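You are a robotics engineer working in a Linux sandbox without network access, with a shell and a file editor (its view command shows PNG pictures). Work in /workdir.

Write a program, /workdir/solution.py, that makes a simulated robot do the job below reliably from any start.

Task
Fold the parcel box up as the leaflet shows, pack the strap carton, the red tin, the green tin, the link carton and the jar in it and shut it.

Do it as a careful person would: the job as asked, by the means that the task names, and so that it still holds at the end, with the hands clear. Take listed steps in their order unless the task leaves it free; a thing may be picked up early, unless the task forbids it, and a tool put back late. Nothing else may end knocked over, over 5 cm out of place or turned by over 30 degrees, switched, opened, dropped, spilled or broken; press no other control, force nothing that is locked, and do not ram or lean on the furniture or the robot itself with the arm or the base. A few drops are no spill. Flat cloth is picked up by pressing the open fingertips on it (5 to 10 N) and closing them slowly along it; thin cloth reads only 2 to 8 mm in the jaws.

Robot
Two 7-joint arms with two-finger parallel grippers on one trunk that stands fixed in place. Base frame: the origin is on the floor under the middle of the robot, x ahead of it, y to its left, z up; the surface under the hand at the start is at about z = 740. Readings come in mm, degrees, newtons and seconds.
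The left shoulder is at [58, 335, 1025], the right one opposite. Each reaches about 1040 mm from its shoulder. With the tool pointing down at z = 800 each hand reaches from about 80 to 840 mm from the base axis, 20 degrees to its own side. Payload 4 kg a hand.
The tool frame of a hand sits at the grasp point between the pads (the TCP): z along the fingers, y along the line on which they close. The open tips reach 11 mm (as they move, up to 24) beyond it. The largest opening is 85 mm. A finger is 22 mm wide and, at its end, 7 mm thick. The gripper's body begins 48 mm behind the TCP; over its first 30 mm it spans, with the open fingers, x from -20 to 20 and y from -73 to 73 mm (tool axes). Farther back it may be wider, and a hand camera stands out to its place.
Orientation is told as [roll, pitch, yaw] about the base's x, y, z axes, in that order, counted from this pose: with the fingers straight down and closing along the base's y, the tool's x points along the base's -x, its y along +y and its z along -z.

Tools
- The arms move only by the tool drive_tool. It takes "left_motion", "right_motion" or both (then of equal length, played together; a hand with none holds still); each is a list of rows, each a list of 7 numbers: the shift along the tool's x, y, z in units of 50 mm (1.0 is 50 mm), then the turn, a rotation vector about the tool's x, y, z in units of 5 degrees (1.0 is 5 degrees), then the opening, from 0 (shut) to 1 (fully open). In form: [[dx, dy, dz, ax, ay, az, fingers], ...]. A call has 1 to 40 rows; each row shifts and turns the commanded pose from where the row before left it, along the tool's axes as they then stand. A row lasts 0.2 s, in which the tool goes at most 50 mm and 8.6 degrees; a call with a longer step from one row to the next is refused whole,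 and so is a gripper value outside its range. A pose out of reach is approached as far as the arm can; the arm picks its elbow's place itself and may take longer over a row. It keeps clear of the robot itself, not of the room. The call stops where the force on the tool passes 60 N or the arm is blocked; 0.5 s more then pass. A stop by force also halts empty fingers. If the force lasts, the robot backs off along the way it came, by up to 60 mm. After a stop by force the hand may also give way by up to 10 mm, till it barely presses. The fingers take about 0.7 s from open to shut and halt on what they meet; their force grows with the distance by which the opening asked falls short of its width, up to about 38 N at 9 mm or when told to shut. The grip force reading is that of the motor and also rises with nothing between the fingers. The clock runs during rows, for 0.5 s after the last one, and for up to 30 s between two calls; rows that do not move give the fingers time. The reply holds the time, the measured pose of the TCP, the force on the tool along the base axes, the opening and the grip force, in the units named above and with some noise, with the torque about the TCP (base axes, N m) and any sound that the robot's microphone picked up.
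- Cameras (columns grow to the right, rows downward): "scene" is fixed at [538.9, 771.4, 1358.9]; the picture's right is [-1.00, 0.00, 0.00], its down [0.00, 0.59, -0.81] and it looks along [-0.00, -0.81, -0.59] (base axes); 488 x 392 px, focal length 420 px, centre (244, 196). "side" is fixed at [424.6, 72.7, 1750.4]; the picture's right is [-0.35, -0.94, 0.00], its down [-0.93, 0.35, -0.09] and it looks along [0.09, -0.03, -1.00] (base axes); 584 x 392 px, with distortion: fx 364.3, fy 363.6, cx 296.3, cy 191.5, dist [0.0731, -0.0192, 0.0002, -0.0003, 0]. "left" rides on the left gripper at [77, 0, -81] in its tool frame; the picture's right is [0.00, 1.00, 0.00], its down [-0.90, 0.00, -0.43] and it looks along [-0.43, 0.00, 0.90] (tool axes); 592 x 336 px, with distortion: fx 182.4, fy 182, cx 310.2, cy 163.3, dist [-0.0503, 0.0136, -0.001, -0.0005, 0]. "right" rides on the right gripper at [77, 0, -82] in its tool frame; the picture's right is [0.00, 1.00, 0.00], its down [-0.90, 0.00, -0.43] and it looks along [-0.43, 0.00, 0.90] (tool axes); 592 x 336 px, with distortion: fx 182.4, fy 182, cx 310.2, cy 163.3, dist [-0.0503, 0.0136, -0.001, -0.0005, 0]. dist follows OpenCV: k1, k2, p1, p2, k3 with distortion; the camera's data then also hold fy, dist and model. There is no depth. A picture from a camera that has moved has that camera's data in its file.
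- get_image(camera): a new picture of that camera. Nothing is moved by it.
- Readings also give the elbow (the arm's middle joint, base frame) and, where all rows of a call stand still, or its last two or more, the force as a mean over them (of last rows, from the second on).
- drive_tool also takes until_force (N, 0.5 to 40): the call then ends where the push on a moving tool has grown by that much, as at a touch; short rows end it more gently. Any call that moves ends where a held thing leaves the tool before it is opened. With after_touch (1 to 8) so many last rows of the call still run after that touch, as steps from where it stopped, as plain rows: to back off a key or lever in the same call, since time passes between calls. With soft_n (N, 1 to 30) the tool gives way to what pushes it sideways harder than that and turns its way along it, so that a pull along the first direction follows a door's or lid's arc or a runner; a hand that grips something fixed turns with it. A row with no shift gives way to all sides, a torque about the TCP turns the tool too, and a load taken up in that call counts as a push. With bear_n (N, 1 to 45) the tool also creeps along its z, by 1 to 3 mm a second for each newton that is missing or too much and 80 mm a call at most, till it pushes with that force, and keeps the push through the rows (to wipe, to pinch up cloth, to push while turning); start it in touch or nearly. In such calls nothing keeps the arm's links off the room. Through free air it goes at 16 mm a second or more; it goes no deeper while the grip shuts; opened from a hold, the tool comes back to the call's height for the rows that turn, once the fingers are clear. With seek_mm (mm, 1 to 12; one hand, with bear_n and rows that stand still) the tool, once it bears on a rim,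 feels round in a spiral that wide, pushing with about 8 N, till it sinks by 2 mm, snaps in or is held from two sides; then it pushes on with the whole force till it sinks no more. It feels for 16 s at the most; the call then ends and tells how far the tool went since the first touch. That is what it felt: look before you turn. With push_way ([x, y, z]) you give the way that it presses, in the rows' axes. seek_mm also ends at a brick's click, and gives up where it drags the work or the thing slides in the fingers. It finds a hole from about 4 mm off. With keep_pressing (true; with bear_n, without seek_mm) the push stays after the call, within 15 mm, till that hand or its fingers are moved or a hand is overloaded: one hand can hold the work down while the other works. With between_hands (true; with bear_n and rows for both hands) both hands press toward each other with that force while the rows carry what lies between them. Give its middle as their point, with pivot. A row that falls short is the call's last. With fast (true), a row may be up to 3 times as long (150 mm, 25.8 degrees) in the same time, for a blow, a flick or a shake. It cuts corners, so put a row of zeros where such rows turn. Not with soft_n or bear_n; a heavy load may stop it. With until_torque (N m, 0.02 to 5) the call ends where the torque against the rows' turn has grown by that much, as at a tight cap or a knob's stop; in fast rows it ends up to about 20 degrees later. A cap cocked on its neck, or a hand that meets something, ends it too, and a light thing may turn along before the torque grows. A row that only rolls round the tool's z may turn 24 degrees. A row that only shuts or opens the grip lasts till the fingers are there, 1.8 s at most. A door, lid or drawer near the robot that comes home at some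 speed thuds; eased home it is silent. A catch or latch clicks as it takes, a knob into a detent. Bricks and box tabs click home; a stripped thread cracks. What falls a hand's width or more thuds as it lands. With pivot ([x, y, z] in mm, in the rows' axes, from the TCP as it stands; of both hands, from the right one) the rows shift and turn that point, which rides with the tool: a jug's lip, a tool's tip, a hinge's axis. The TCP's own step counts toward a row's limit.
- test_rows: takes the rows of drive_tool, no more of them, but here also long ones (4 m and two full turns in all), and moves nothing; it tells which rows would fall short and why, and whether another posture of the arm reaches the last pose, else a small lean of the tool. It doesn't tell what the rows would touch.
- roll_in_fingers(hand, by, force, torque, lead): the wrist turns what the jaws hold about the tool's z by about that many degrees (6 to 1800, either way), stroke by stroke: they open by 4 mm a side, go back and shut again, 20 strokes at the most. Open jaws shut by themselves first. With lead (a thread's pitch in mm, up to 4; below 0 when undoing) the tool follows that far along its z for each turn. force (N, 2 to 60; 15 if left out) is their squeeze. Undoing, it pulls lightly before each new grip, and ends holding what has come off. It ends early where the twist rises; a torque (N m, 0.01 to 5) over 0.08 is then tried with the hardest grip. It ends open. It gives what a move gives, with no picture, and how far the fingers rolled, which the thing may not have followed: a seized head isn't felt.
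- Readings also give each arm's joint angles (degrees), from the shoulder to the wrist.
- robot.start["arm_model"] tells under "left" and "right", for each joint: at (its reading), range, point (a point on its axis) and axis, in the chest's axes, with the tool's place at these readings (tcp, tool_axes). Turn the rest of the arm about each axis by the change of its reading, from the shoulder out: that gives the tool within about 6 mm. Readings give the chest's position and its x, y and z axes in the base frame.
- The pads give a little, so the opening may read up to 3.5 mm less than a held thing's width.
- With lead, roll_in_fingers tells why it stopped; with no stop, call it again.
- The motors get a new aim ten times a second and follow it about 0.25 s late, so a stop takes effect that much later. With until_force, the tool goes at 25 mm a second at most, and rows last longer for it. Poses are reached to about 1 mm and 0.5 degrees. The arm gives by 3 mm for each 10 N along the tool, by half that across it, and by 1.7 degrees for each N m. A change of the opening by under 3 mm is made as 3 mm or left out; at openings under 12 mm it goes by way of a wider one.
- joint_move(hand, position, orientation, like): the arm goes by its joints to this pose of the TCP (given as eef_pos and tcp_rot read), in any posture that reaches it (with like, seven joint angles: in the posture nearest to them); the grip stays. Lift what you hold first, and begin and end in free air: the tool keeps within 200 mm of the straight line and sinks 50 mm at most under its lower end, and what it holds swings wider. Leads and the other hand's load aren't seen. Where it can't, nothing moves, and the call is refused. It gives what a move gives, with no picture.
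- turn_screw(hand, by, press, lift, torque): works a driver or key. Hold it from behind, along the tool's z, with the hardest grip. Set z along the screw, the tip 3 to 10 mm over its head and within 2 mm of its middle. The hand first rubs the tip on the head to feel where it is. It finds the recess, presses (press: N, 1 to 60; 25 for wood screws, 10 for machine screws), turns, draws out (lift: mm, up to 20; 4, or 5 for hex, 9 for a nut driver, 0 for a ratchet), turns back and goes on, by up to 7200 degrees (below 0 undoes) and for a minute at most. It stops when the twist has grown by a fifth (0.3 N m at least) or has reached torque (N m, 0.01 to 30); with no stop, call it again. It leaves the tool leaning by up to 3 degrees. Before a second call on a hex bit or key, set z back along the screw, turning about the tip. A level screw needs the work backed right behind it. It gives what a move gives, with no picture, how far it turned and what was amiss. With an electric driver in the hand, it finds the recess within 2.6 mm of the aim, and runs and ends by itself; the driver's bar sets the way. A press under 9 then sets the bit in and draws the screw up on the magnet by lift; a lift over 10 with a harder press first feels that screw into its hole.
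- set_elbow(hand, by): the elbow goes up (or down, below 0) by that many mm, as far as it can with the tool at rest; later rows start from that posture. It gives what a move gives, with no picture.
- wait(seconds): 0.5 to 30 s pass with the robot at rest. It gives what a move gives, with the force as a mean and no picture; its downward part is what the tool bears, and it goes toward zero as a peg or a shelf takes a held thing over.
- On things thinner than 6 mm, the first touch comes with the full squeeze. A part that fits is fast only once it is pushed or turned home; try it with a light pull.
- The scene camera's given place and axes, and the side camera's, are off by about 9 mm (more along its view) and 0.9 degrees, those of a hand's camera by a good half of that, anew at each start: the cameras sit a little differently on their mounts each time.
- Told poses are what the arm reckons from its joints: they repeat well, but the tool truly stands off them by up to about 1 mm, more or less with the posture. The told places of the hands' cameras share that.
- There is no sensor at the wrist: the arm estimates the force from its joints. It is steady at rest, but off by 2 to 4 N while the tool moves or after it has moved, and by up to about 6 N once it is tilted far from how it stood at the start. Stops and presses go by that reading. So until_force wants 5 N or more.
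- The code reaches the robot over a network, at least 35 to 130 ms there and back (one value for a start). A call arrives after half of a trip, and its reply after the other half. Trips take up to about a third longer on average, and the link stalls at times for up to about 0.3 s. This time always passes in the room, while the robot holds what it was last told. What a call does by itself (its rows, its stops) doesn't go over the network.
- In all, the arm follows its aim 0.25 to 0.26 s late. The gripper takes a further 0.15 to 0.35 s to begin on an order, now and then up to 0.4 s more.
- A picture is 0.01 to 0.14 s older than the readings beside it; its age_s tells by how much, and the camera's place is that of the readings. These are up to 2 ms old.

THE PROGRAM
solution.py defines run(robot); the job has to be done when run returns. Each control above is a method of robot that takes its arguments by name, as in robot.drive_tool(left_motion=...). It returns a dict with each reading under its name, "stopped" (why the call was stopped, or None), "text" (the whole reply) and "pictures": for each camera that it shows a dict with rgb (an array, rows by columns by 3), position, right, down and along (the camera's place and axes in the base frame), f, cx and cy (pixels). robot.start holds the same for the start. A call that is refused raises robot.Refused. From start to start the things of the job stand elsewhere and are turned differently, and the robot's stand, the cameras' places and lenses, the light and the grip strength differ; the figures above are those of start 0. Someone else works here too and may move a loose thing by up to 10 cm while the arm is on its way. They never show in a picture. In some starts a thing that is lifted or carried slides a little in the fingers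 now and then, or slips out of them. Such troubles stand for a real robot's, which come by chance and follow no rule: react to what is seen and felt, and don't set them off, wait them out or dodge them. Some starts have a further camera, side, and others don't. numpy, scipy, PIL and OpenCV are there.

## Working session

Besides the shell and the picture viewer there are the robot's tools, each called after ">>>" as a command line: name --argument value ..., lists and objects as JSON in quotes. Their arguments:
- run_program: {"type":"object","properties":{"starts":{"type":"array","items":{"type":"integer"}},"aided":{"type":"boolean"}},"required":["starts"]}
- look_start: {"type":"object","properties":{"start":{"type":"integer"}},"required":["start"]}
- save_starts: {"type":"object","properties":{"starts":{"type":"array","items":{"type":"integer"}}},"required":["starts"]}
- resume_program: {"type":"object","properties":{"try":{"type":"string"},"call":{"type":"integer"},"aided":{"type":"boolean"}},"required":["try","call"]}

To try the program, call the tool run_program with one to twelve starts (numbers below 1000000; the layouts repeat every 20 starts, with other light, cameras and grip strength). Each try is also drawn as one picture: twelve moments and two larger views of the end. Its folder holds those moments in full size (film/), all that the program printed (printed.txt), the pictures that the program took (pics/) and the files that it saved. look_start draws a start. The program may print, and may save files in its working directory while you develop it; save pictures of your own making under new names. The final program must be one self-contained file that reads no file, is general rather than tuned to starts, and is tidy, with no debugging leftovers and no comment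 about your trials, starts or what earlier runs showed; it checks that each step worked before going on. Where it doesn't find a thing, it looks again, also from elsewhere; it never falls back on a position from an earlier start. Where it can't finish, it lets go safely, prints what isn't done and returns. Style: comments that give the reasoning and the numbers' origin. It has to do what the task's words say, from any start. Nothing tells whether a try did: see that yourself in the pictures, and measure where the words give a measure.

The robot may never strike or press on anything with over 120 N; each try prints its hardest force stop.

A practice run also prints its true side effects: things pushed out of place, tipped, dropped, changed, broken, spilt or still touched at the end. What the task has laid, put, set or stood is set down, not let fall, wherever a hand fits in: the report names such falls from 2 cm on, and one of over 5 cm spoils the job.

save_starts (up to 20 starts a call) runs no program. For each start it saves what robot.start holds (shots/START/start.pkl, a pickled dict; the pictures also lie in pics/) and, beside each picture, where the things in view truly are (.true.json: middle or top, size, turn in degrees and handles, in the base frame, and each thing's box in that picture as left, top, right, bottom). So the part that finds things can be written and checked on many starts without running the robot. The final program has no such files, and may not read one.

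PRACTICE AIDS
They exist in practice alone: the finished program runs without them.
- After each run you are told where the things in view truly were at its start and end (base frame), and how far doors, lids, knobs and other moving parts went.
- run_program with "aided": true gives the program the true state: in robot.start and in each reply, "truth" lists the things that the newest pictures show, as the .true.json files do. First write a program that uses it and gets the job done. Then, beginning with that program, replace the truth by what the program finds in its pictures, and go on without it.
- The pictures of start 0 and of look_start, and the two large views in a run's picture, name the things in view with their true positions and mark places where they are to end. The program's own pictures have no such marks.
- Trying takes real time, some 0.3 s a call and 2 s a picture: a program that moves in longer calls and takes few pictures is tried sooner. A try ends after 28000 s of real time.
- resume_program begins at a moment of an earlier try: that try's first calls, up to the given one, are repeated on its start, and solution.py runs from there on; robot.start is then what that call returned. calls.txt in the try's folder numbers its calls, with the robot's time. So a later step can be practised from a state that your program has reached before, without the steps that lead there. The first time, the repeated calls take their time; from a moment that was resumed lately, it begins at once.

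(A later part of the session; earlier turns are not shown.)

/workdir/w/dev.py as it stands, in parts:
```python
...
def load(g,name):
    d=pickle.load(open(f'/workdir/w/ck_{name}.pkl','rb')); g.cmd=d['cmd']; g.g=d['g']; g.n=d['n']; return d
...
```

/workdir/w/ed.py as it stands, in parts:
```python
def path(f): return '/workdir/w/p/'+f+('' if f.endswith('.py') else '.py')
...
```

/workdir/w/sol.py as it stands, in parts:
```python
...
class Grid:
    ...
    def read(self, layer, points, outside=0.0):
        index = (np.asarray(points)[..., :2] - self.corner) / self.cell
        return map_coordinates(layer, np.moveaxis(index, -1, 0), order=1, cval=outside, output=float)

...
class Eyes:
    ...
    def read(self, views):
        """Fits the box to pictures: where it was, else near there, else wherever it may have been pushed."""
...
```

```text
start 101: the program ran to its end; ended at 1284 s after 536 calls; force stops 0; side effects: none; picture: runs/141_start101/film.png
truly, at the start (base frame, mm): parcel box middle [499.0, -126.0, 741.0], turned 68.0 degrees; strap carton middle [643.0, 75.0, 749.0], turned 33.0 degrees; parcel box inside top [497.0, -125.0, 743.0], turned 68.0 degrees; red tin middle [400.0, 125.0, 752.0], turned 15.0 degrees; green tin middle [313.0, -398.0, 752.0], turned -61.0 degrees; link carton middle [452.0, -329.0, 749.0], turned 171.0 degrees; jar middle [335.0, -295.0, 754.0], turned 106.0 degrees; parcel box left front ear middle [537.0, -279.0, 741.0], turned to -0.0 degrees (shut 90.0, open 0.0); parcel box left side middle [451.0, -244.0, 741.0], turned to 0.0 degrees (shut 90.0, open 0.0); parcel box right lid wing middle [377.0, 51.0, 741.0], turned to 0.0 degrees (shut 90.0, open 0.0); parcel box lid middle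 [335.0, -60.0, 741.0], turned to -0.0 degrees (shut 90.0, open 0.0); parcel box right back ear middle [463.0, 27.0, 741.0], turned to 0.0 degrees (shut 90.0, open 0.0); parcel box left back ear middle [367.0, -210.0, 741.0], turned to 0.0 degrees (shut 90.0, open 0.0); parcel box back wall middle [414.0, -92.0, 741.0], turned to -0.0 degrees (shut 90.0, open 0.0); parcel box lid flap middle [260.0, -29.0, 741.0], turned to 0.0 degrees (shut 90.0, open 0.0); parcel box right side middle [547.0, -7.0, 741.0], turned to 0.0 degrees (shut 90.0, open 0.0)
truly, at the end (base frame, mm): parcel box middle [574.0, -96.0, 741.0], turned 92.0 degrees; strap carton middle [599.0, -137.0, 752.0], turned -87.0 degrees; parcel box inside top [572.0, -96.0, 743.0], turned 92.0 degrees; red tin middle [552.0, -148.0, 755.0], turned 48.0 degrees; green tin middle [547.0, -47.0, 755.0], turned -58.0 degrees; link carton middle [602.0, -44.0, 752.0], turned -177.0 degrees; jar middle [539.0, -96.0, 757.0], turned -175.0 degrees; tail strap middle [377.0, 361.0, 759.0], turned -90.0 degrees; sanding block middle [360.0, 490.0, 751.0], turned -10.0 degrees; buckle strap middle [333.0, 363.0, 759.0], turned -90.0 degrees; strap rest middle [355.0, 360.0, 748.0], turned -90.0 degrees; deep steel case middle [472.0, 550.0, 768.0], turned -90.0 degrees; dish middle [480.0, 325.0, 747.0], turned -90.0 degrees; watch leaflet middle [653.0, 530.0, 873.0], turned -90.0 degrees; parcel box left back ear middle [511.0, -181.0, 763.0], turned to 89.3 degrees (shut 90.0, open 0.0); parcel box left lid wing middle [573.0, -198.0, 765.0], turned to 90.9 degrees (shut 90.0, open 0.0)
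truly, parts that move: parcel box left front ear turns from 90 (shut) to 0 (open) degrees: -0 at the start, -36.9 to 143.7 on the way, 89.5 at the end; parcel box left side turns from 90 (shut) to 0 (open) degrees: 0 at the start, 0 to 148.7 on the way, 89.8 at the end; parcel box right lid wing turns from 90 (shut) to 0 (open) degrees: 0 at the start, 0 to 161.1 on the way, 94.1 at the end; parcel box lid turns from 90 (shut) to 0 (open) degrees: -0 at the start, -0.5 to 95.7 on the way, 95.7 at the end; parcel box right back ear turns from 90 (shut) to 0 (open) degrees: 0 at the start, -27.9 to 141.1 on the way, 89.3 at the end; parcel box left back ear turns from 90 (shut) to 0 (open) degrees: 0 at the start, -36.8 to 143.9 on the way, 89.3 at the end; parcel box back wall turns from 90 (shut) to 0 (open) degrees: -0 at the start, -0.3 to 90.6 on the way, 50.2 at the end; parcel box lid flap turns from 90 (shut) to 0 (open) degrees: 0 at the start, 0 to 109.5 on the way, 83.7 at the end

start 122: the program ran to its end; ended at 703 s after 278 calls; force stops 0; side effects: none; picture: runs/141_start122/film.png
truly, at the start (base frame, mm): parcel box middle [509.0, 23.0, 741.0], turned -74.0 degrees; strap carton middle [637.0, 303.0, 749.0], turned -151.0 degrees; parcel box inside top [510.0, 23.0, 743.0], turned -74.0 degrees; red tin middle [532.0, 242.0, 752.0], turned -88.0 degrees; green tin middle [499.0, -276.0, 752.0], turned -107.0 degrees; link carton middle [689.0, -167.0, 749.0], turned 116.0 degrees; jar middle [600.0, -259.0, 754.0], turned 49.0 degrees; parcel box right front ear middle [456.0, -126.0, 741.0], turned to -0.0 degrees (shut 90.0, open 0.0); parcel box right side middle [545.0, -100.0, 741.0], turned to 0.0 degrees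 (shut 90.0, open 0.0); parcel box left side middle [473.0, 146.0, 741.0], turned to 0.0 degrees (shut 90.0, open 0.0); parcel box left front ear middle [384.0, 119.0, 741.0], turned to -0.0 degrees (shut 90.0, open 0.0); parcel box right back ear middle [631.0, -74.0, 741.0], turned to 0.0 degrees (shut 90.0, open 0.0); parcel box left back ear middle [559.0, 171.0, 741.0], turned to 0.0 degrees (shut 90.0, open 0.0); parcel box front wall middle [422.0, -3.0, 741.0], turned to -0.0 degrees (shut 90.0, open 0.0); parcel box wall top middle [398.0, -10.0, 741.0], turned to -0.0 degrees (shut 90.0, open 0.0); parcel box inner wall middle [374.0, -17.0, 741.0], turned to 0.0 degrees (shut 90.0, open 0.0)
truly, at the end (base frame, mm): parcel box middle [417.0, 6.0, 741.0], turned -90.0 degrees; strap carton middle [637.0, 303.0, 749.0], turned -151.0 degrees; parcel box inside top [419.0, 6.0, 743.0], turned -90.0 degrees; red tin middle [532.0, 242.0, 752.0], turned -88.0 degrees; green tin middle [499.0, -276.0, 752.0], turned -107.0 degrees; link carton middle [689.0, -167.0, 749.0], turned 116.0 degrees; jar middle [600.0, -259.0, 754.0], turned 49.0 degrees; parcel box lid flap middle [619.0, 7.0, 875.0], turned to 1.4 degrees (shut 90.0, open 0.0); parcel box left lid wing middle [564.0, 125.0, 819.0], turned to 0.0 degrees (shut 90.0, open 0.0); parcel box lid middle [562.0, 7.0, 817.0], turned to 0.4 degrees (shut 90.0, open 0.0); parcel box left back ear middle [484.0, 89.0, 763.0], turned to 86.1 degrees (shut 90.0, open 0.0); parcel box left side middle [417.0, 113.0, 763.0], turned to 90.0 degrees (shut 90.0, open 0.0); parcel box wall top middle [351.0, 6.0, 785.0], turned to 90.3 degrees (shut 90.0, open 0.0); parcel box left front ear middle [351.0, 85.0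, 763.0], turned to 89.5 degrees (shut 90.0, open 0.0); parcel box back wall middle [502.0, 7.0, 757.0], turned to 44.7 degrees (shut 90.0, open 0.0); parcel box inner wall middle [355.0, 6.0, 763.0], turned to 88.7 degrees (shut 90.0, open 0.0)
truly, parts that move: parcel box right front ear turns from 90 (shut) to 0 (open) degrees: -0 at the start, -27.9 to 141.7 on the way, 89.5 at the end; parcel box right side turns from 90 (shut) to 0 (open) degrees: 0 at the start, 0 to 146.4 on the way, 89.4 at the end; parcel box left side turns from 90 (shut) to 0 (open) degrees: 0 at the start, 0 to 146.4 on the way, 90 at the end; parcel box left front ear turns from 90 (shut) to 0 (open) degrees: -0 at the start, -27.9 to 142.8 on the way, 89.5 at the end; parcel box right back ear turns from 90 (shut) to 0 (open) degrees: 0 at the start, -27.9 to 144.8 on the way, 85.6 at the end; parcel box left back ear turns from 90 (shut) to 0 (open) degrees: 0 at the start, -27.9 to 144.5 on the way, 86.1 at the end; parcel box front wall turns from 90 (shut) to 0 (open) degrees: -0 at the start, -0.1 to 91.1 on the way, 89.3 at the end; parcel box wall top turns from 90 (shut) to 0 (open) degrees: -0 at the start, -0 to 98.1 on the way, 90.3 at the end
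raising the back wall: a pose is out of reach
raising the back wall: a pose is out of reach
raising the back wall: a pose is out of reach
raising the back wall: a pose is out of reach
raising the back wall: a pose is out of reach
raising the back wall: a pose is out of reach
Gave up: raising the back wall did not work. Not done: folding the box, packing and shutting it.
The left hand could not be taken clear: a pose is out of reach

start 103: the program ran to its end; ended at 1364 s after 559 calls; force stops 0; side effects: none; picture: runs/141_start103/film.png
truly, at the start (base frame, mm): parcel box middle [578.0, -27.0, 741.0], turned 100.0 degrees; strap carton middle [599.0, 208.0, 749.0], turned -149.0 degrees; parcel box inside top [576.0, -27.0, 743.0], turned 100.0 degrees; red tin middle [420.0, 139.0, 752.0], turned -112.0 degrees; green tin middle [562.0, -354.0, 752.0], turned 89.0 degrees; link carton middle [462.0, -320.0, 749.0], turned 40.0 degrees; jar middle [753.0, -166.0, 754.0], turned -96.0 degrees; parcel box right side middle [556.0, 99.0, 741.0], turned to 0.0 degrees (shut 90.0, open 0.0); parcel box right back ear middle [467.0, 84.0, 741.0], turned to 0.0 degrees (shut 90.0, open 0.0); parcel box left back ear middle [510.0, -168.0, 741.0], turned to 0.0 degrees (shut 90.0, open 0.0); parcel box left lid wing middle [421.0, -173.0, 741.0], turned to 0.0 degrees (shut 90.0, open 0.0); parcel box right front ear middle [648.0, 114.0, 741.0], turned to -0.0 degrees (shut 90.0, open 0.0); parcel box left side middle [599.0, -154.0, 741.0], turned to 0.0 degrees (shut 90.0, open 0.0); parcel box right lid wing middle [381.0, 59.0, 741.0], turned to 0.0 degrees (shut 90.0, open 0.0); dish middle [580.0, 375.0, 747.0], turned -90.0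 degrees; tail strap middle [477.0, 411.0, 759.0], turned -90.0 degrees
truly, at the end (base frame, mm): parcel box middle [541.0, -11.0, 741.0], turned 89.0 degrees; strap carton middle [563.0, -51.0, 752.0], turned 89.0 degrees; parcel box inside top [539.0, -11.0, 743.0], turned 89.0 degrees; red tin middle [517.0, -61.0, 755.0], turned -173.0 degrees; green tin middle [518.0, 39.0, 755.0], turned 88.0 degrees; link carton middle [572.0, 41.0, 752.0], turned -1.0 degrees; jar middle [508.0, -10.0, 757.0], turned -37.0 degrees; buckle strap middle [433.0, 413.0, 759.0], turned -90.0 degrees; tail strap middle [477.0, 411.0, 759.0], turned -90.0 degrees; strap rest middle [455.0, 410.0, 748.0], turned -90.0 degrees; sanding block middle [460.0, 540.0, 751.0], turned -10.0 degrees; dish middle [580.0, 375.0, 747.0], turned -90.0 degrees; deep steel case middle [572.0, 600.0, 768.0], turned -90.0 degrees; dial movement middle [508.0, 750.0, 760.0], turned -160.0 degrees; parcel box left side middle [538.0, -118.0, 763.0], turned to 89.7 degrees (shut 90.0, open 0.0); watch leaflet middle [754.0, 580.0, 873.0], turned -90.0 degrees
truly, parts that move: parcel box right side turns from 90 (shut) to 0 (open) degrees: 0 at the start, 0 to 146.4 on the way, 89.7 at the end; parcel box right back ear turns from 90 (shut) to 0 (open) degrees: 0 at the start, -27.9 to 141.7 on the way, 89.3 at the end; parcel box left back ear turns from 90 (shut) to 0 (open) degrees: 0 at the start, -27.9 to 137.6 on the way, 89.3 at the end; parcel box left lid wing turns from 90 (shut) to 0 (open) degrees: 0 at the start, 0 to 160.3 on the way, 93.4 at the end; parcel box right front ear turns from 90 (shut) to 0 (open) degrees: -0 at the start, -27.9 to 145.3 on the way, 89.5 at the end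; parcel box left side turns from 90 (shut) to 0 (open) degrees: 0 at the start, 0 to 146.4 on the way, 89.7 at the end; parcel box right lid wing turns from 90 (shut) to 0 (open) degrees: 0 at the start, 0 to 159.1 on the way, 92.6 at the end; parcel box back wall turns from 90 (shut) to 0 (open) degrees: -0 at the start, -0.5 to 90.6 on the way, 50.1 at the end
```

```bash
cd /workdir/runs; ls 141_start95 141_start95/pics | tail -20; tail -22 141_start95/calls.txt | cut -c1-260; echo; tail -16 141_start122/calls.txt | cut -c1-260; cat ../w/mk; cat ../w/dv.py
```

```text
247_left.json
247_left.png
249_left.json
249_left.png
251_left.json
251_left.png
254_left.json
254_left.png
257_right.json
257_right.png
259_right.json
259_right.png
269_left.json
269_left.png
271_left.json
271_left.png
295_left.json
295_left.png
297_left.json
297_left.png
257 639.5 s drive_tool
258 641.4 s drive_tool
259 643.7 s drive_tool
260 645.1 s drive_tool
261 647.2 s drive_tool
262 648.2 s drive_tool
263 649.0 s drive_tool
264 657.5 s drive_tool
265 658.9 s drive_tool
266 665.9 s wait
267 672.8 s drive_tool
268 674.2 s drive_tool
269 678.4 s drive_tool
270 679.8 s set_elbow
271 688.7 s drive_tool
272 690.0 s drive_tool
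273 691.7 s drive_tool
274 692.6 s drive_tool
275 693.6 s drive_tool
276 694.5 s drive_tool
277 695.5 s drive_tool
278 696.5 s drive_tool

263 667.8 s wait
264 674.7 s drive_tool
265 676.1 s drive_tool
266 677.6 s set_elbow
267 681.8 s drive_tool
268 685.3 s drive_tool
269 685.4 s get_image
270 687.1 s set_elbow
271 695.7 s drive_tool
272 697.2 s drive_tool
273 698.2 s drive_tool
274 699.2 s drive_tool
275 700.1 s drive_tool
276 701.1 s drive_tool
277 702.1 s drive_tool
278 703.1 s drive_tool
#!/bin/bash
# mk [run ckN [extra python line]] : writes the dev stub
ck=None; pre="j.survey(),"
if [ -n "$1" ]; then ck="'$(ls -d /workdir/runs/$1*)/ck$2.pkl'"; pre=""; grep "^STEP $2 " $(ls -d /workdir/runs/$1*)/log.txt; fi
python3 /workdir/w/build.py
cat > /workdir/solution.py <<F
import sys; sys.path.insert(0,'/workdir/w')
from dv import *
import dv
def run(robot):
    j=make(robot,Packer,$ck)
    $3
    guard(j,lambda:(${pre}j.fold(),j.pack()))
F
"dev wrapper: records pictures and truth, checkpoints, logs"
import sys,pickle,os,traceback,numpy as np
sys.path.insert(0,'/workdir/w')
import sol, dev
from sol import *
np.set_printoptions(precision=1,suppress=True,linewidth=200)
class Spy:
    def __init__(s,robot): s.r=robot; s.start=robot.start; s.Refused=robot.Refused; s.n=0; s.pics=[]; s.J=[]; s.T={}; s.note(robot.start); s.job=None
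    def note(s,r):
        s.fresh={t['name']:t for t in r.get('truth',[])}; s.T.update(s.fresh)
    def __getattr__(s,k):
        f=getattr(s.r,k)
        def g(**kw):
            s.n+=1; r=f(**kw)
            if k=='get_image':
                s.note(r); j=s.job
                s.pics.append(dict(r['pictures'][kw['camera']],cam=kw['camera'],truth=r.get('truth'),n=s.n,mount=j and j.mounts.get(kw['camera'],np.zeros(6)).copy(),box=j and j.box and j.box.but(),aim=j and dict(j.rig.aim)))
            else:
                s.J.append((s.n,k,{h:(r[h+'_joint angles'],r[h+'_elbow'],r[h+'_eef_pos'],r[h+'_tcp_rot']) for h in HANDS}))
                x=[l for l in r['text'].split('\n') if not l.startswith(('time_s','left_','right_','chest','left joints','right joints','stops so far','hardest press'))]
                if x: log('   TXT',s.n,' / '.join(x)[:230])
            return r
        return g
    def dump(s): pickle.dump(s.pics,open('pics.pkl','wb')); pickle.dump(s.J,open('J.pkl','wb'))
LOG=[]; HIDE=['back ear']
def log(*a): LOG.append(' '.join(str(x) for x in a)); open('log.txt','w').write('\n'.join(LOG)+'\n')
def short(n): return (n if isinstance(n,str) else ''.join(w[0] for w in n[0].split()).upper()+'-+'[n[1]>0])
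def tname(n):
    if isinstance(n,str): return 'parcel box '+{'base':'base','front':'front wall','top':'wall top','inner':'inner wall','back':'back wall','lid':'lid','flap':'lid flap'}[n]
    return 'parcel box '+('right ' if n[1]>0 else 'left ')+{'wing':'lid wing'}.get(n[0],n[0])
def state(j,spy,only=None):
    b=j.box; t=spy.fresh.get('parcel box'); s=f'box {b.origin[:2]} {b.yaw:.1f}'
    if t: s+=f" err {b.local(t['centre'])[:2]-[0,69*(1-cosd(t['tilt']))]} {wrap(t['yaw']-b.yaw):.1f}"+(f" t{t['tilt']}" if t['tilt'] else '')
    for n,a in b.angles.items():
        tr=spy.fresh.get(tname(n))
        if (only and n in only) or (tr and abs(tr['now']-a)>4): s+=f" {short(n)}={a:.0f}({tr['now']:.0f})" if tr else f" {short(n)}={a:.0f}"
    return s
def make(robot,cls,ck=None):
    spy=Spy(robot); j=cls(Rig(spy)); spy.job=j; j.spy=spy; j.skip=0
    if ck:
        d=pickle.load(open(ck,'rb')); j.__dict__.update(d['job']); j.rig.aim=d['aim']; spy.n=d['n']; j.skip=d['k']
    j.k=0
    read,attempt=j.read,j.attempt
    def read2(views,*a,**k):
        doubts=j.doubts; b,s=read(views,*a,**k); old=j.box; j.box=b; log(f'  pic{len(spy.pics)-1} n{spy.n} share {s:.2f}',state(j,spy,doubts)); j.box=old; return b,s
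    def attempt2(what,step,*a,**kw):
        j.k+=1
        if j.k<=j.skip: return
        pickle.dump(dict(job={k:v for k,v in j.__dict__.items() if k not in('rig','spy','skip','k') and not callable(v) and k!='views'},aim=j.rig.aim,n=spy.n,k=j.k-1),open(f'ck{j.k}.pkl','wb'))
        log(f'STEP {j.k} call {spy.n} t={j.rig.last["time_s"]:.0f}',what,[x for x in a if isinstance(x,int)])
        def step2(*b):
            if b[-1]: log(' RETRY',b[-1])
            try: return step(*b)
            except Hitch as e: log(' HITCH',e,[l.strip() for l in traceback.format_exc().split('\n') if 'sol.py' in l][-4:-1]); raise
        return attempt(what,step2,*a,**kw)
    j.read,j.attempt=read2,attempt2
    if hasattr(j,'packed'): j.packed={[t for t in THINGS if t.name==k.name][0]:v for k,v in j.packed.items()}; j.packed={k:(j.box.local(k.solid(*k.upright(*v))) if isinstance(v,tuple) else v) for k,v in j.packed.items()}; j.handled={}
    def tr(th,foot,yaw):
        t=spy.T.get(th.name); return f"{foot[:2]} {yaw:.0f}"+(f" err {(foot-t['centre'])[:2]} {0 if th.round else wrap(2*(yaw-t['yaw']))/2:.0f} tilt {t['tilt']} z {t['foot_top_z'][0]-740:.0f}" if t else '')
    if hasattr(j,'find'):
        find,plan,inb=j.find,j.plan,j.in_box
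        def find2(th,n): r=find(th,n); log('  find',tr(th,*r)); return r
        def plan2(th,f,y): r=plan(th,f,y); log('  plan',f[:2],r); return r
        def inb2(th,v):
            r=inb(th,v); t=spy.fresh.get(th.name); log(f'  inbox pic{len(spy.pics)-1}',bool(r),t and f"off {j.box.local(t['centre'])[:2]-j.place} {round(wrap(2*(t['yaw']-j.box.yaw-th.turn))/2)*(not th.round)} tilt {t['tilt']}"); return r
        j.find,j.plan,j.in_box=find2,plan2,inb2
        tra,se,br=Thing.trace,j.seize,j.bring
        def tra2(th,views,spot,box,others):
            r=tra(th,views,spot,box,others); t=spy.T.get(th.name)
            log(f'  trace pic{len(spy.pics)-len(views)}+{len(views)} spot {box.local(spot)[:2]} true {box.local(t["centre"])} tilt {t["tilt"]}',r and f"err {r[0]-t['centre']} tilt {np.degrees(np.arccos(abs(r[1][2,2]))):.0f}")
            spy.cases.append(dict(name=th.name,truth=t,close=list(range(len(spy.pics)-len(views),len(spy.pics))),inbox=len(spy.pics)-1,spot=spot,others=others,box=box.but(),packed={})); pickle.dump(spy.cases,open('cases.pkl','wb'))
            return r
        def se2(h,th,g,w): log(f'  seize {h} {j.box.local(g.tip)} cam {g.camera:.0f} lean {g.lean[:2]} w {w:.0f} room {headroom(g,j.obstacles()):.0f}'); return se(h,th,g,w)
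        def br2(th,h,put,hang): log('  bring',np.array(put),f'gap {j.rig.gap(h):.0f} room {headroom(j.berth(th,*put[:3],put[3]+10),j.obstacles()):.0f}'); return br(th,h,put,hang)
        j.seize,j.bring=se2,br2; spy.cases=[]
        if not hasattr(Thing,'spied'): Thing.trace=tra2
        me=Thing.measure
        def me2(th,v,f,y): r=me(th,v,f,y); log(f'  measure pic{len(spy.pics)-1}',tr(th,*r)); return r
        if not hasattr(Thing,'spied'): Thing.measure=me2; Thing.spied=1
    return j
def guard(j,f):
    try: f()
    except Hitch as e: log('FAILED',e); print('FAILED',e)
    finally: j.spy.dump()
    try:
        for h in HANDS: j.withdraw(h)
    except Hitch as e: log('HITCH at end',e)
    log('END',j.rig.last['time_s'])
def peek(j,tag,frame=None,cams=('scene',),hands=HANDS):
    "true angles, box place and forces now"
    T={}
    for c in cams:
        r=j.spy.get_image(camera=c); T.update({t['name']:t for t in r.get('truth',[])})
    b=frame.box if frame else j.box; t=T.get('parcel box'); s=f'  {tag} n{j.spy.n}'
    for h in hands:
        p=j.rig.pose(h).tip; F=j.rig.force(h)@turned(Z,b.yaw); L=b.local(p)
        if frame: L=L*[frame.side,1,1]; F=F*[frame.side,1,1]
        if L[2]<140: s+=f' {h[0]}{L} F{F}'+(f' g{j.rig.gap(h):.1f}' if j.rig.gap(h)>2 else '')
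    if t: s+=f" | {b.local(t['centre'])} {wrap(t['yaw']-b.yaw):.1f} t{t['tilt']}"
    for n in PATTERN:
        if n!='base' and n[0]!='tab':
            tr=T.get(tname(n))
            if tr and abs(tr['now'])>1 and n[0] not in HIDE: s+=f" {short(n)}={tr['now']:.0f}"
    log(s)
def trace(j,frame,want=lambda p:p[2]<70,split=3,cams=('scene',),limit=None):
    mv=j.rig.move; n0=j.spy.n
    def move(h,*w,**k):
        if not want(frame.local(w[-1].tip)): return mv(h,*w,**k)
        parts=[[p] for p in w] if len(w)<=split else [w]
        for p in parts:
            mv(h,*p,**k); peek(j,frame.local(p[-1].tip),frame,cams)
        if limit and j.spy.n>n0+limit: raise SystemExit
    j.rig.move=move
def upto(j,f):
    def stop(*a): raise SystemExit
    j.locate=stop
    try: f()
    except SystemExit: pass
    except Hitch as e: log('HITCH',e)
def tucktrace(j,cams=('scene',)):
    tf=j.tuck_flap
    def t2(frame):
        mv=j.rig.move; dv_hide=HIDE[:]; HIDE[:]=['back ear','front ear','side','wing']
        trace(j,frame,want=lambda p:abs(p[0])<20 and p[2]<140,split=10,cams=cams)
        try: tf(frame)
        finally: j.rig.move=mv
    j.tuck_flap=t2
def forces(j,lo,hi):
    spy=j.spy; r=spy.r
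    class W:
        def __getattr__(s,k):
            f=getattr(r,k)
            if not callable(f) or k=='Refused': return f
            def g(**kw):
                x=f(**kw)
                if lo<=spy.n<=hi and k!='get_image': log('   F',spy.n,[q for q in kw],*[(h[0],np.round(x[h+'_ft_force']),x.get(h+'_mean force'),round(x[h+'_eef_pos'][2],1),x[h+'_finger_gap'],x[h+'_finger_force']) for h in HANDS],x['stopped'])
                return x
            return g
    spy.r=W()
def offset_tuck(j,dy):
    tf=j.tuck_flap; done=[]
    def t2(frame):
        if not done: j.box=j.box.but(shift=-dy*level(j.box.yaw+90)); frame=Frame(j.box,frame.side); done.append(1)
        tf(frame)
    j.tuck_flap=t2
def flaptrace(j):
    cr=j.crease; HIDE[:]=['back ear','front ear','side','wing','f','t','i']
    def c2(hand,name,*a):
        frame=Frame.of(j.box,hand); mv=j.rig.move
        trace(j,frame,want=lambda p:p[2]<45,split=13)
        try: cr(hand,name,*a)
        finally: j.rig.move=mv; j.spy.dump(); raise SystemExit
    j.crease=c2
def dropper(j,rng,share=1.0,kinds=None):
    "the first carry of each thing lets go near a wall or over a packed thing"
    real,br=j.carry,j.bring; done=set(); now=[None]
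    def bring(th,*a): now[0]=th; return br(th,*a)
    def carry(hand,goal,hang):
        thing=now[0]
        if thing in done or rng.random()>share: done.add(thing); return real(hand,goal,hang)
        done.add(thing)
        height=j.table+CARRY+hang; here=j.rig.aim[hand]; wide=thing.width+8
        fr=Frame.of(j.box,hand); kind=rng.choice(kinds or (['side','side','side','front','on'] if j.packed else ['side','side','side','front']))
        d=rng.uniform(-.4,.4)*(thing.width if thing.round else (thing.length+thing.width)/2)
        if kind=='side': p=fr.point(106+d,rng.uniform(-40,10)); way=level(fr.way(180+rng.uniform(-25,25)))
        elif kind=='front': p=fr.point(rng.uniform(-60,70),-66-d); way=level(fr.way(110+rng.uniform(-25,25)))
        else: f=j.box.world(list(j.packed.values())[rng.integers(len(j.packed))].mean(0)); p=f+rng.uniform(-25,25,3); way=level(fr.way(180))
        cam=goal.camera+(0 if thing.round else rng.uniform(-25,25))
        at=Pose([p[0],p[1],height],cam,goal.lean,here.gap)
        real(hand,at.but(-42*way),hang)
        j.rig.move(hand,at.but(-18*way),at.but(6*way,gap=wide),at.but(30*way,gap=wide),step=25)
        log('  DROP',thing.name,kind,round(d))
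        raise Hitch('dropped')
    j.carry,j.bring=carry,bring
def packonly(j):
    j.attempt0=j.attempt
    j.attempt=lambda what,*a,**k: None if what.startswith('shutting') else j.attempt0(what,*a,**k)
def fallen(j,name,where):
    "resume just after a drop: hands as they stand, the thing last handled at a box-local place"
    j.rig.aim={h:j.rig.pose(h,j.rig.gap(h)) for h in HANDS}
    j.handled[[t for t in THINGS if t.name==name][0]]=j.box.world(where)
def backtrace(j,split=2):
    le=j.lift_edge; HIDE[:]=['back ear','front ear','side','wing']
    def l2(hand,*a):
        frame=Frame.of(j.box,hand); mv=j.rig.move
        def move(h,*w,**k):
            parts=[w[i:i+split] for i in range(0,len(w),split)]
            for p in parts:
                mv(h,*p,**k); peek(j,frame.local(p[-1].tip),frame,('scene',),hands=(hand,))
        j.rig.move=move
        try: return le(hand,*a)
        finally: j.rig.move=mv; j.lift_edge=le
    j.lift_edge=l2
def stop_at(j,what):
    at=j.attempt
    def a2(w,*a,**k):
        if w.startswith(what): raise Hitch('stop')
        return at(w,*a,**k)
    j.attempt=a2
def steptrace(j,names,want=lambda p:True,hands=HANDS,split=0):
    "peek after each move within the named methods"
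    HIDE[:]=['back ear','front ear','side','f','t','i']
    for nm in names:
        def wrapm(f):
            def g(frame,*a,**k):
                mv=j.rig.move
                def move(h,*w,**kk):
                    n=split if split and len(w)>split else len(w)
                    for i in range(0,len(w),n):
                        mv(h,*w[i:i+n],**kk); p=frame.local(w[i:i+n][-1].tip)
                        if want(p): peek(j,f'{h[0]}{p}',frame,('scene',),hands=(h,))
                j.rig.move=move
                try: return f(frame,*a,**k)
                finally: j.rig.move=mv
            return g
        setattr(j,nm,wrapm(getattr(j,nm)))
def alltrace(j,name,split=3):
    HIDE[:]=['back ear','front ear','side','wing','f','t','i']
    f=getattr(j,name)
    def g(*a,**k):
        mv=j.rig.move; b=Frame(j.box.but(),1)
        def move(h,*w,**kk):
            n=split if 3<len(w) and 'step' in kk else len(w)
            for i in range(0,len(w),n):
                mv(h,*w[i:i+n],**kk); p=b.local(w[i:i+n][-1].tip)
                if 'step' in kk and p[2]<200 and 'until_force' not in kk: peek(j,f'{h[0]}{p}',b,('scene',))
        j.rig.move=move
        try: return f(*a,**k)
        finally: j.rig.move=mv
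    setattr(j,name,g)
```

View /workdir/runs/141_start95/film.png

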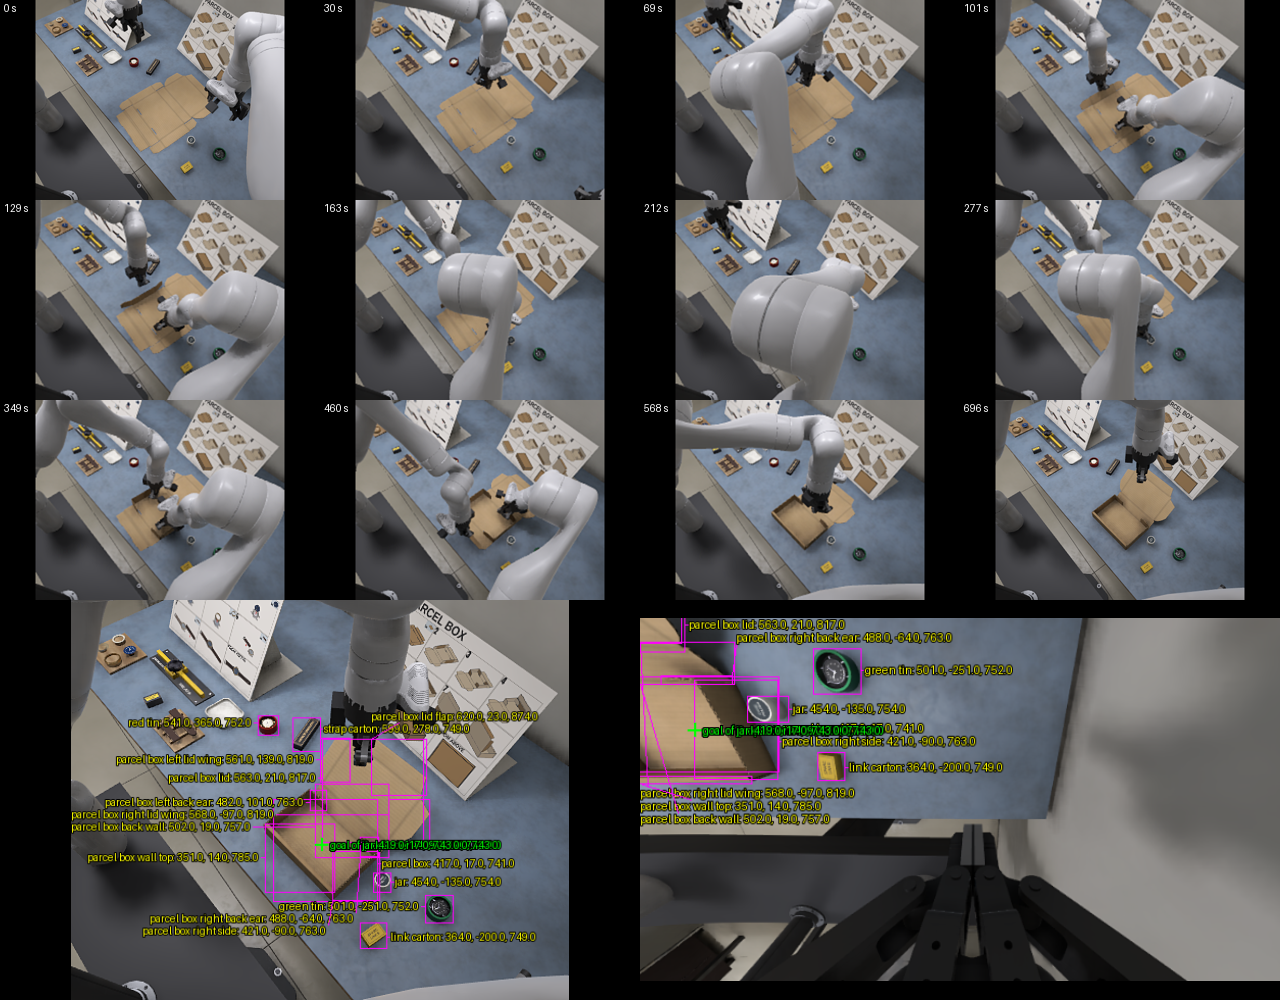

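```bash
cd /workdir; cp solution.py w/sol_141.py; cat > solution.py <<'E'
import sys; sys.path.insert(0,'/workdir/w')
from sol import *
def run(robot):
    s=robot.start
    print(s['text'])
    print(s['arm_model']['left']['range'])
E
sed -n 235,272p runs/141_start95/calls.txt | tr '\n' ';'
```

```text
235 584.3 s drive_tool;236 585.8 s set_elbow;237 588.1 s drive_tool;238 590.4 s drive_tool;239 591.9 s drive_tool;240 596.5 s drive_tool;241 603.6 s wait;242 606.1 s drive_tool;243 607.7 s drive_tool;244 608.8 s drive_tool;245 611.6 s drive_tool;246 613.9 s drive_tool;247 614.9 s drive_tool;248 615.8 s drive_tool;249 619.2 s drive_tool;250 623.2 s set_elbow;251 628.1 s drive_tool;252 628.2 s get_image;253 630.6 s drive_tool;254 630.6 s get_image;255 632.1 s set_elbow;256 634.5 s drive_tool;257 639.5 s drive_tool;258 641.4 s drive_tool;259 643.7 s drive_tool;260 645.1 s drive_tool;261 647.2 s drive_tool;262 648.2 s drive_tool;263 649.0 s drive_tool;264 657.5 s drive_tool;265 658.9 s drive_tool;266 665.9 s wait;267 672.8 s drive_tool;268 674.2 s drive_tool;269 678.4 s drive_tool;270 679.8 s set_elbow;271 688.7 s drive_tool;272 690.0 s drive_tool;
```

>>> resume_program --try "141_start95" --call 272

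```text
start 95: the program ran to its end; ended at 690 s after 0 calls; force stops 0; side effects: none; picture: runs/142_start95/film.png
truly, at the start (base frame, mm): parcel box middle [437.0, 57.0, 741.0], turned -95.0 degrees; strap carton middle [599.0, 278.0, 749.0], turned -159.0 degrees; parcel box inside top [439.0, 56.0, 743.0], turned -95.0 degrees; red tin middle [541.0, 365.0, 752.0], turned 39.0 degrees; green tin middle [501.0, -251.0, 752.0], turned 13.0 degrees; link carton middle [364.0, -200.0, 749.0], turned -8.0 degrees; jar middle [454.0, -135.0, 754.0], turned 7.0 degrees; parcel box right back ear middle [515.0, -79.0, 741.0], turned to 0.0 degrees (shut 90.0, open 0.0); parcel box left back ear middle [539.0, 175.0, 741.0], turned to 0.0 degrees (shut 90.0, open 0.0); parcel box left side middle [450.0, 184.0, 741.0], turned to 0.0 degrees (shut 90.0, open 0.0); dish middle [480.0, 475.0, 747.0], turned -90.0 degrees; parcel box right lid wing middle [604.0, -78.0, 741.0], turned to 0.0 degrees (shut 90.0, open 0.0); parcel box right side middle [425.0, -71.0, 741.0], turned to 0.0 degrees (shut 90.0, open 0.0); parcel box left lid wing middle [627.0, 157.0, 741.0], turned to 0.0 degrees (shut 90.0, open 0.0); parcel box left front ear middle [357.0, 193.0, 741.0], turned to -0.0 degrees (shut 90.0, open 0.0); tail strap middle [377.0, 511.0, 759.0], turned -90.0 degrees
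truly, at the end (base frame, mm): parcel box middle [417.0, 17.0, 741.0], turned -88.0 degrees; strap carton middle [599.0, 278.0, 749.0], turned -159.0 degrees; parcel box inside top [419.0, 17.0, 743.0], turned -88.0 degrees; red tin middle [541.0, 365.0, 752.0], turned 39.0 degrees; green tin middle [501.0, -251.0, 752.0], turned 13.0 degrees; link carton middle [364.0, -200.0, 749.0], turned -8.0 degrees; jar middle [454.0, -135.0, 754.0], turned 7.0 degrees; parcel box lid flap middle [620.0, 23.0, 874.0], turned to 1.4 degrees (shut 90.0, open 0.0); parcel box lid middle [563.0, 21.0, 817.0], turned to 0.3 degrees (shut 90.0, open 0.0); parcel box right lid wing middle [568.0, -97.0, 819.0], turned to 0.1 degrees (shut 90.0, open 0.0); parcel box right back ear middle [488.0, -64.0, 763.0], turned to 85.4 degrees (shut 90.0, open 0.0); parcel box right side middle [421.0, -90.0, 763.0], turned to 89.2 degrees (shut 90.0, open 0.0); parcel box wall top middle [351.0, 14.0, 785.0], turned to 90.5 degrees (shut 90.0, open 0.0); parcel box back wall middle [502.0, 19.0, 757.0], turned to 44.4 degrees (shut 90.0, open 0.0); parcel box left lid wing middle [561.0, 139.0, 819.0], turned to 0.0 degrees (shut 90.0, open 0.0); parcel box right front ear middle [354.0, -65.0, 763.0], turned to 89.5 degrees (shut 90.0, open 0.0)
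truly, parts that move: parcel box right back ear turns from 90 (shut) to 0 (open) degrees: 0 at the start, -34.7 to 144.2 on the way, 85.4 at the end; parcel box left back ear turns from 90 (shut) to 0 (open) degrees: 0 at the start, -39.3 to 144 on the way, 86.2 at the end; parcel box left side turns from 90 (shut) to 0 (open) degrees: 0 at the start, 0 to 149.3 on the way, 90 at the end; parcel box right lid wing turns from 90 (shut) to 0 (open) degrees: 0 at the start, 0 to 0.1 on the way, 0.1 at the end; parcel box right side turns from 90 (shut) to 0 (open) degrees: 0 at the start, 0 to 148.2 on the way, 89.2 at the end; parcel box left lid wing turns from 90 (shut) to 0 (open) degrees: 0 at the start, 0 to 0 on the way, 0 at the end; parcel box left front ear turns from 90 (shut) to 0 (open) degrees: -0 at the start, -39.4 to 141.8 on the way, 89.5 at the end; parcel box back wall turns from 90 (shut) to 0 (open) degrees: -0 at the start, -0.1 to 90.6 on the way, 44.4 at the end
time_s: 690.0
left_eef_pos: [476.9, -36.1, 1051.9]
left_tcp_rot: [-0.1, -0.1, 131.0]
left_ft_force: [0.6, 0.6, 1.2]
left_ft_torque: [-0.12, 0.15, 0.1]
left_finger_gap: 0.0
left_finger_force: 18.4
left_joint angles: [37.6, 35.3, -7.8, 56.3, -175.4, -88.7, -175.1]
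left_elbow: [255.1, 186.0, 1369.0]
left hand out of reach, approached as far as the arm can: row 3 (row 3: joint 5, 7 at its end (1 is at the shoulder); short by 4.0 mm and 4.0 degrees)
right_eef_pos: [382.7, -440.7, 985.2]
right_tcp_rot: [0.0, -0.2, -179.7]
right_ft_force: [-1.6, -0.6, -0.2]
right_ft_torque: [0.15, -0.18, 0.08]
right_finger_gap: 0.0
right_finger_force: 16.2
right_joint angles: [8.4, 9.0, 31.9, 109.8, -5.2, 62.7, 25.9]
right_elbow: [130.0, -325.9, 1440.0]
left joints allow a turn about the tool's z of: [360.0, 0.0]
chest position: [0.2, -0.1, 1024.7]
chest axes: [[1.0, 0.0, 0.0], [0.0, 1.0, 0.0], [0.0, 0.0, 1.0]]
[[-175.0, 175.0], [-126.0, 126.0], [-175.0, 175.0], [2.0, 145.0], [-175.0, 175.0], [-117.0, 117.0], [-175.0, 175.0]]
```

View /workdir/runs/141_start99/film.png

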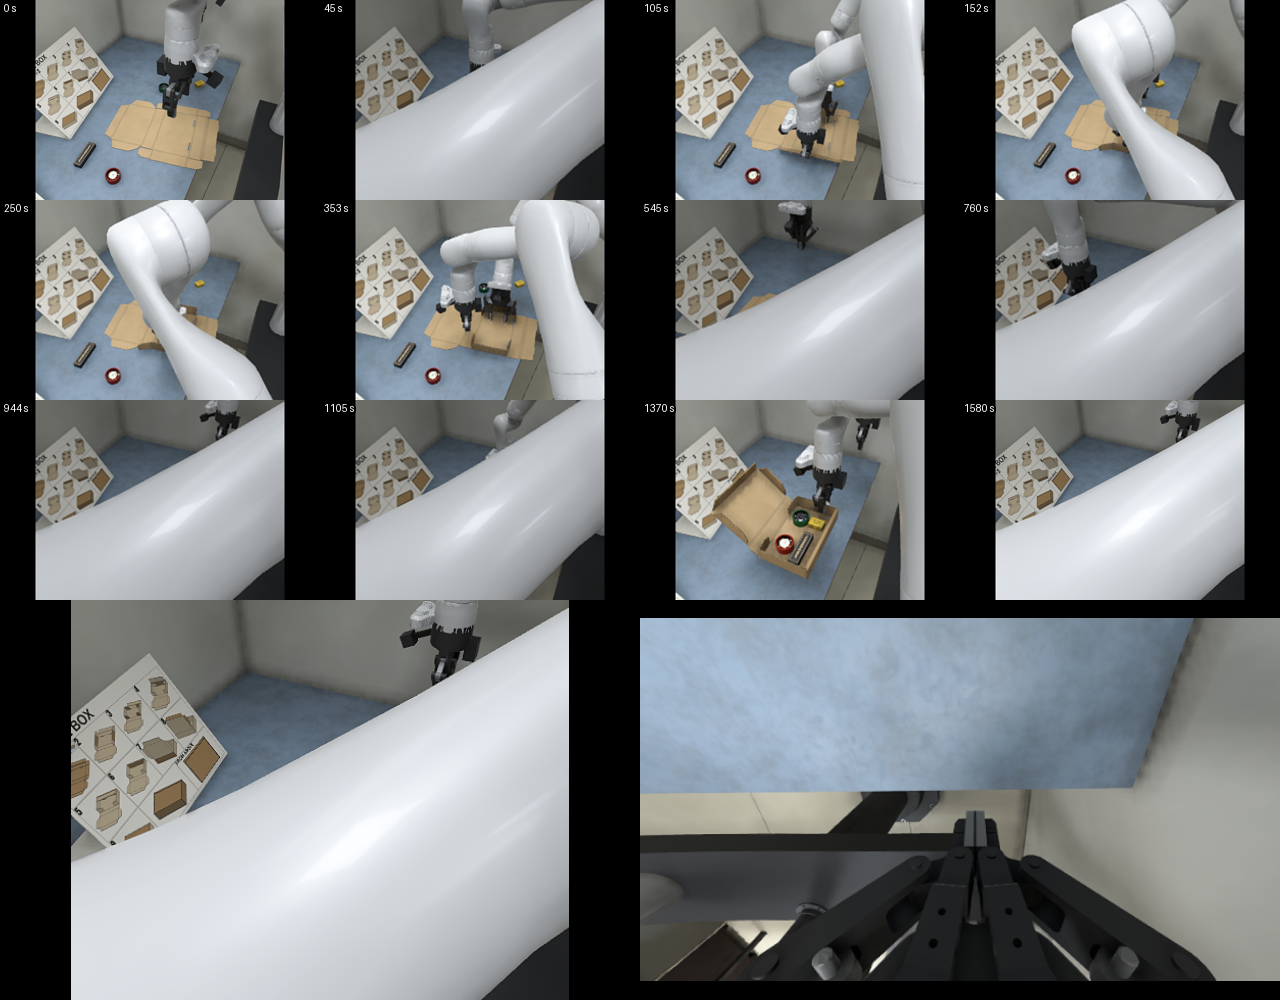

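```bash
cd /workdir/w; ./mk; cat > j6.py <<'E'
import pickle,glob,sys,re,numpy as np
for d in sorted(glob.glob('/workdir/runs/%s*'%sys.argv[1])):
    try: J=pickle.load(open(d+'/J.pkl','rb')); log=open(d+'/log.txt').read()
    except Exception: continue
    steps=[(int(m[2]),m[3]) for m in re.finditer(r'STEP (\d+) call (\d+) t=\d+ (.*)',log)]
    out={}
    for n,k,x in J:
        st=([s for c,s in steps if c<n] or ['survey'])[-1]
        for h in x:
            q=x[h][0]
            if q[5]<float(sys.argv[2]) or abs(q[4])>float(sys.argv[3]):
                o=out.setdefault((st[:22],h[0]),[999,0,n]); o[0]=min(o[0],q[5]); o[1]=max(o[1],abs(q[4]))
    print(d[-11:],' | '.join(f'{s} {h} n{o[2]} j6={o[0]:.0f} j5={o[1]:.0f}' for (s,h),o in out.items()))
E
python3 j6.py 140 15 80
```

```text
140_start80 folding a side [-1] r n33 j6=-6 j5=12 | folding two ears [-1] r n116 j6=-5 j5=21 | creasing the back wall l n228 j6=-17 j5=54 | raising the back wall  r n256 j6=8 j5=39 | folding a wing [-1] l n273 j6=3 j5=3 | folding the flap [] r n341 j6=15 j5=35 | standing the box on it l n365 j6=-0 j5=18
140_start81 folding a side [1] r n60 j6=7 j5=28 | folding the front [] l n169 j6=-13 j5=53 | creasing the back wall l n231 j6=8 j5=21 | creasing the back wall r n239 j6=2 j5=17 | folding a wing [-1] l n285 j6=8 j5=44 | standing the box on it r n366 j6=9 j5=13 | packing the green tin  r n431 j6=9 j5=22 | packing the jar [] r n465 j6=13 j5=20
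140_start82 folding a side [1] l n57 j6=10 j5=2 | creasing the back wall l n236 j6=-12 j5=57 | raising the back wall  r n259 j6=9 j5=23 | folding a wing [-1] l n276 j6=4 j5=2 | standing the box on it l n370 j6=2 j5=2
140_start83 folding the front [] l n169 j6=-17 j5=37 | creasing the back wall r n239 j6=-22 j5=10 | folding a wing [-1] r n276 j6=8 j5=8 | standing the box on it r n361 j6=3 j5=10
140_start84 folding a side [-1] r n30 j6=-9 j5=13 | folding two ears [-1] r n112 j6=-9 j5=16 | creasing the back wall r n229 j6=-14 j5=44 | raising the back wall  l n250 j6=7 j5=16 | folding a wing [-1] r n268 j6=1 j5=11 | folding the flap [] l n336 j6=13 j5=31 | standing the box on it r n364 j6=0 j5=16
140_start85 folding a side [-1] r n31 j6=4 j5=58 | folding two ears [-1] r n116 j6=6 j5=63 | creasing the back wall r n227 j6=-14 j5=62 | raising the back wall  r n257 j6=12 j5=59 | folding a wing [-1] r n274 j6=2 j5=11 | standing the box on it r n368 j6=2 j5=17
140_start86 folding the front [] r n164 j6=-19 j5=53 | creasing the back wall r n229 j6=13 j5=17 | creasing the back wall l n235 j6=-14 j5=12 | folding a wing [1] r n310 j6=14 j5=23 | standing the box on it l n360 j6=8 j5=1
140_start87 folding the front [] r n168 j6=-20 j5=46 | creasing the back wall l n240 j6=-18 j5=10 | folding a wing [-1] l n279 j6=10 j5=10 | standing the box on it l n364 j6=6 j5=7
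140_start89 folding a side [1] l n55 j6=15 j5=1 | creasing the back wall r n234 j6=-7 j5=14 | raising the back wall  l n253 j6=6 j5=46 | folding a wing [-1] r n269 j6=-4 j5=24 | folding the flap [] l n336 j6=13 j5=45 | standing the box on it r n361 j6=-7 j5=38
140_start90 folding a side [-1] r n31 j6=-19 j5=6 | folding two ears [-1] r n115 j6=-20 j5=21 | creasing the back wall r n220 j6=-14 j5=52 | raising the back wall  l n249 j6=9 j5=52 | folding a wing [-1] r n263 j6=2 j5=5 | folding the flap [] l n331 j6=14 j5=47 | standing the box on it r n357 j6=1 j5=15 | packing the red tin [] l n402 j6=15 j5=3 | shutting the lid [] l n517 j6=14 j5=41
140_start91 folding a side [1] l n58 j6=3 j5=72 | folding two ears [1] l n87 j6=8 j5=80 | creasing the back wall l n241 j6=-13 j5=45 | folding a wing [-1] r n280 j6=4 j5=11 | standing the box on it r n376 j6=4 j5=11
```

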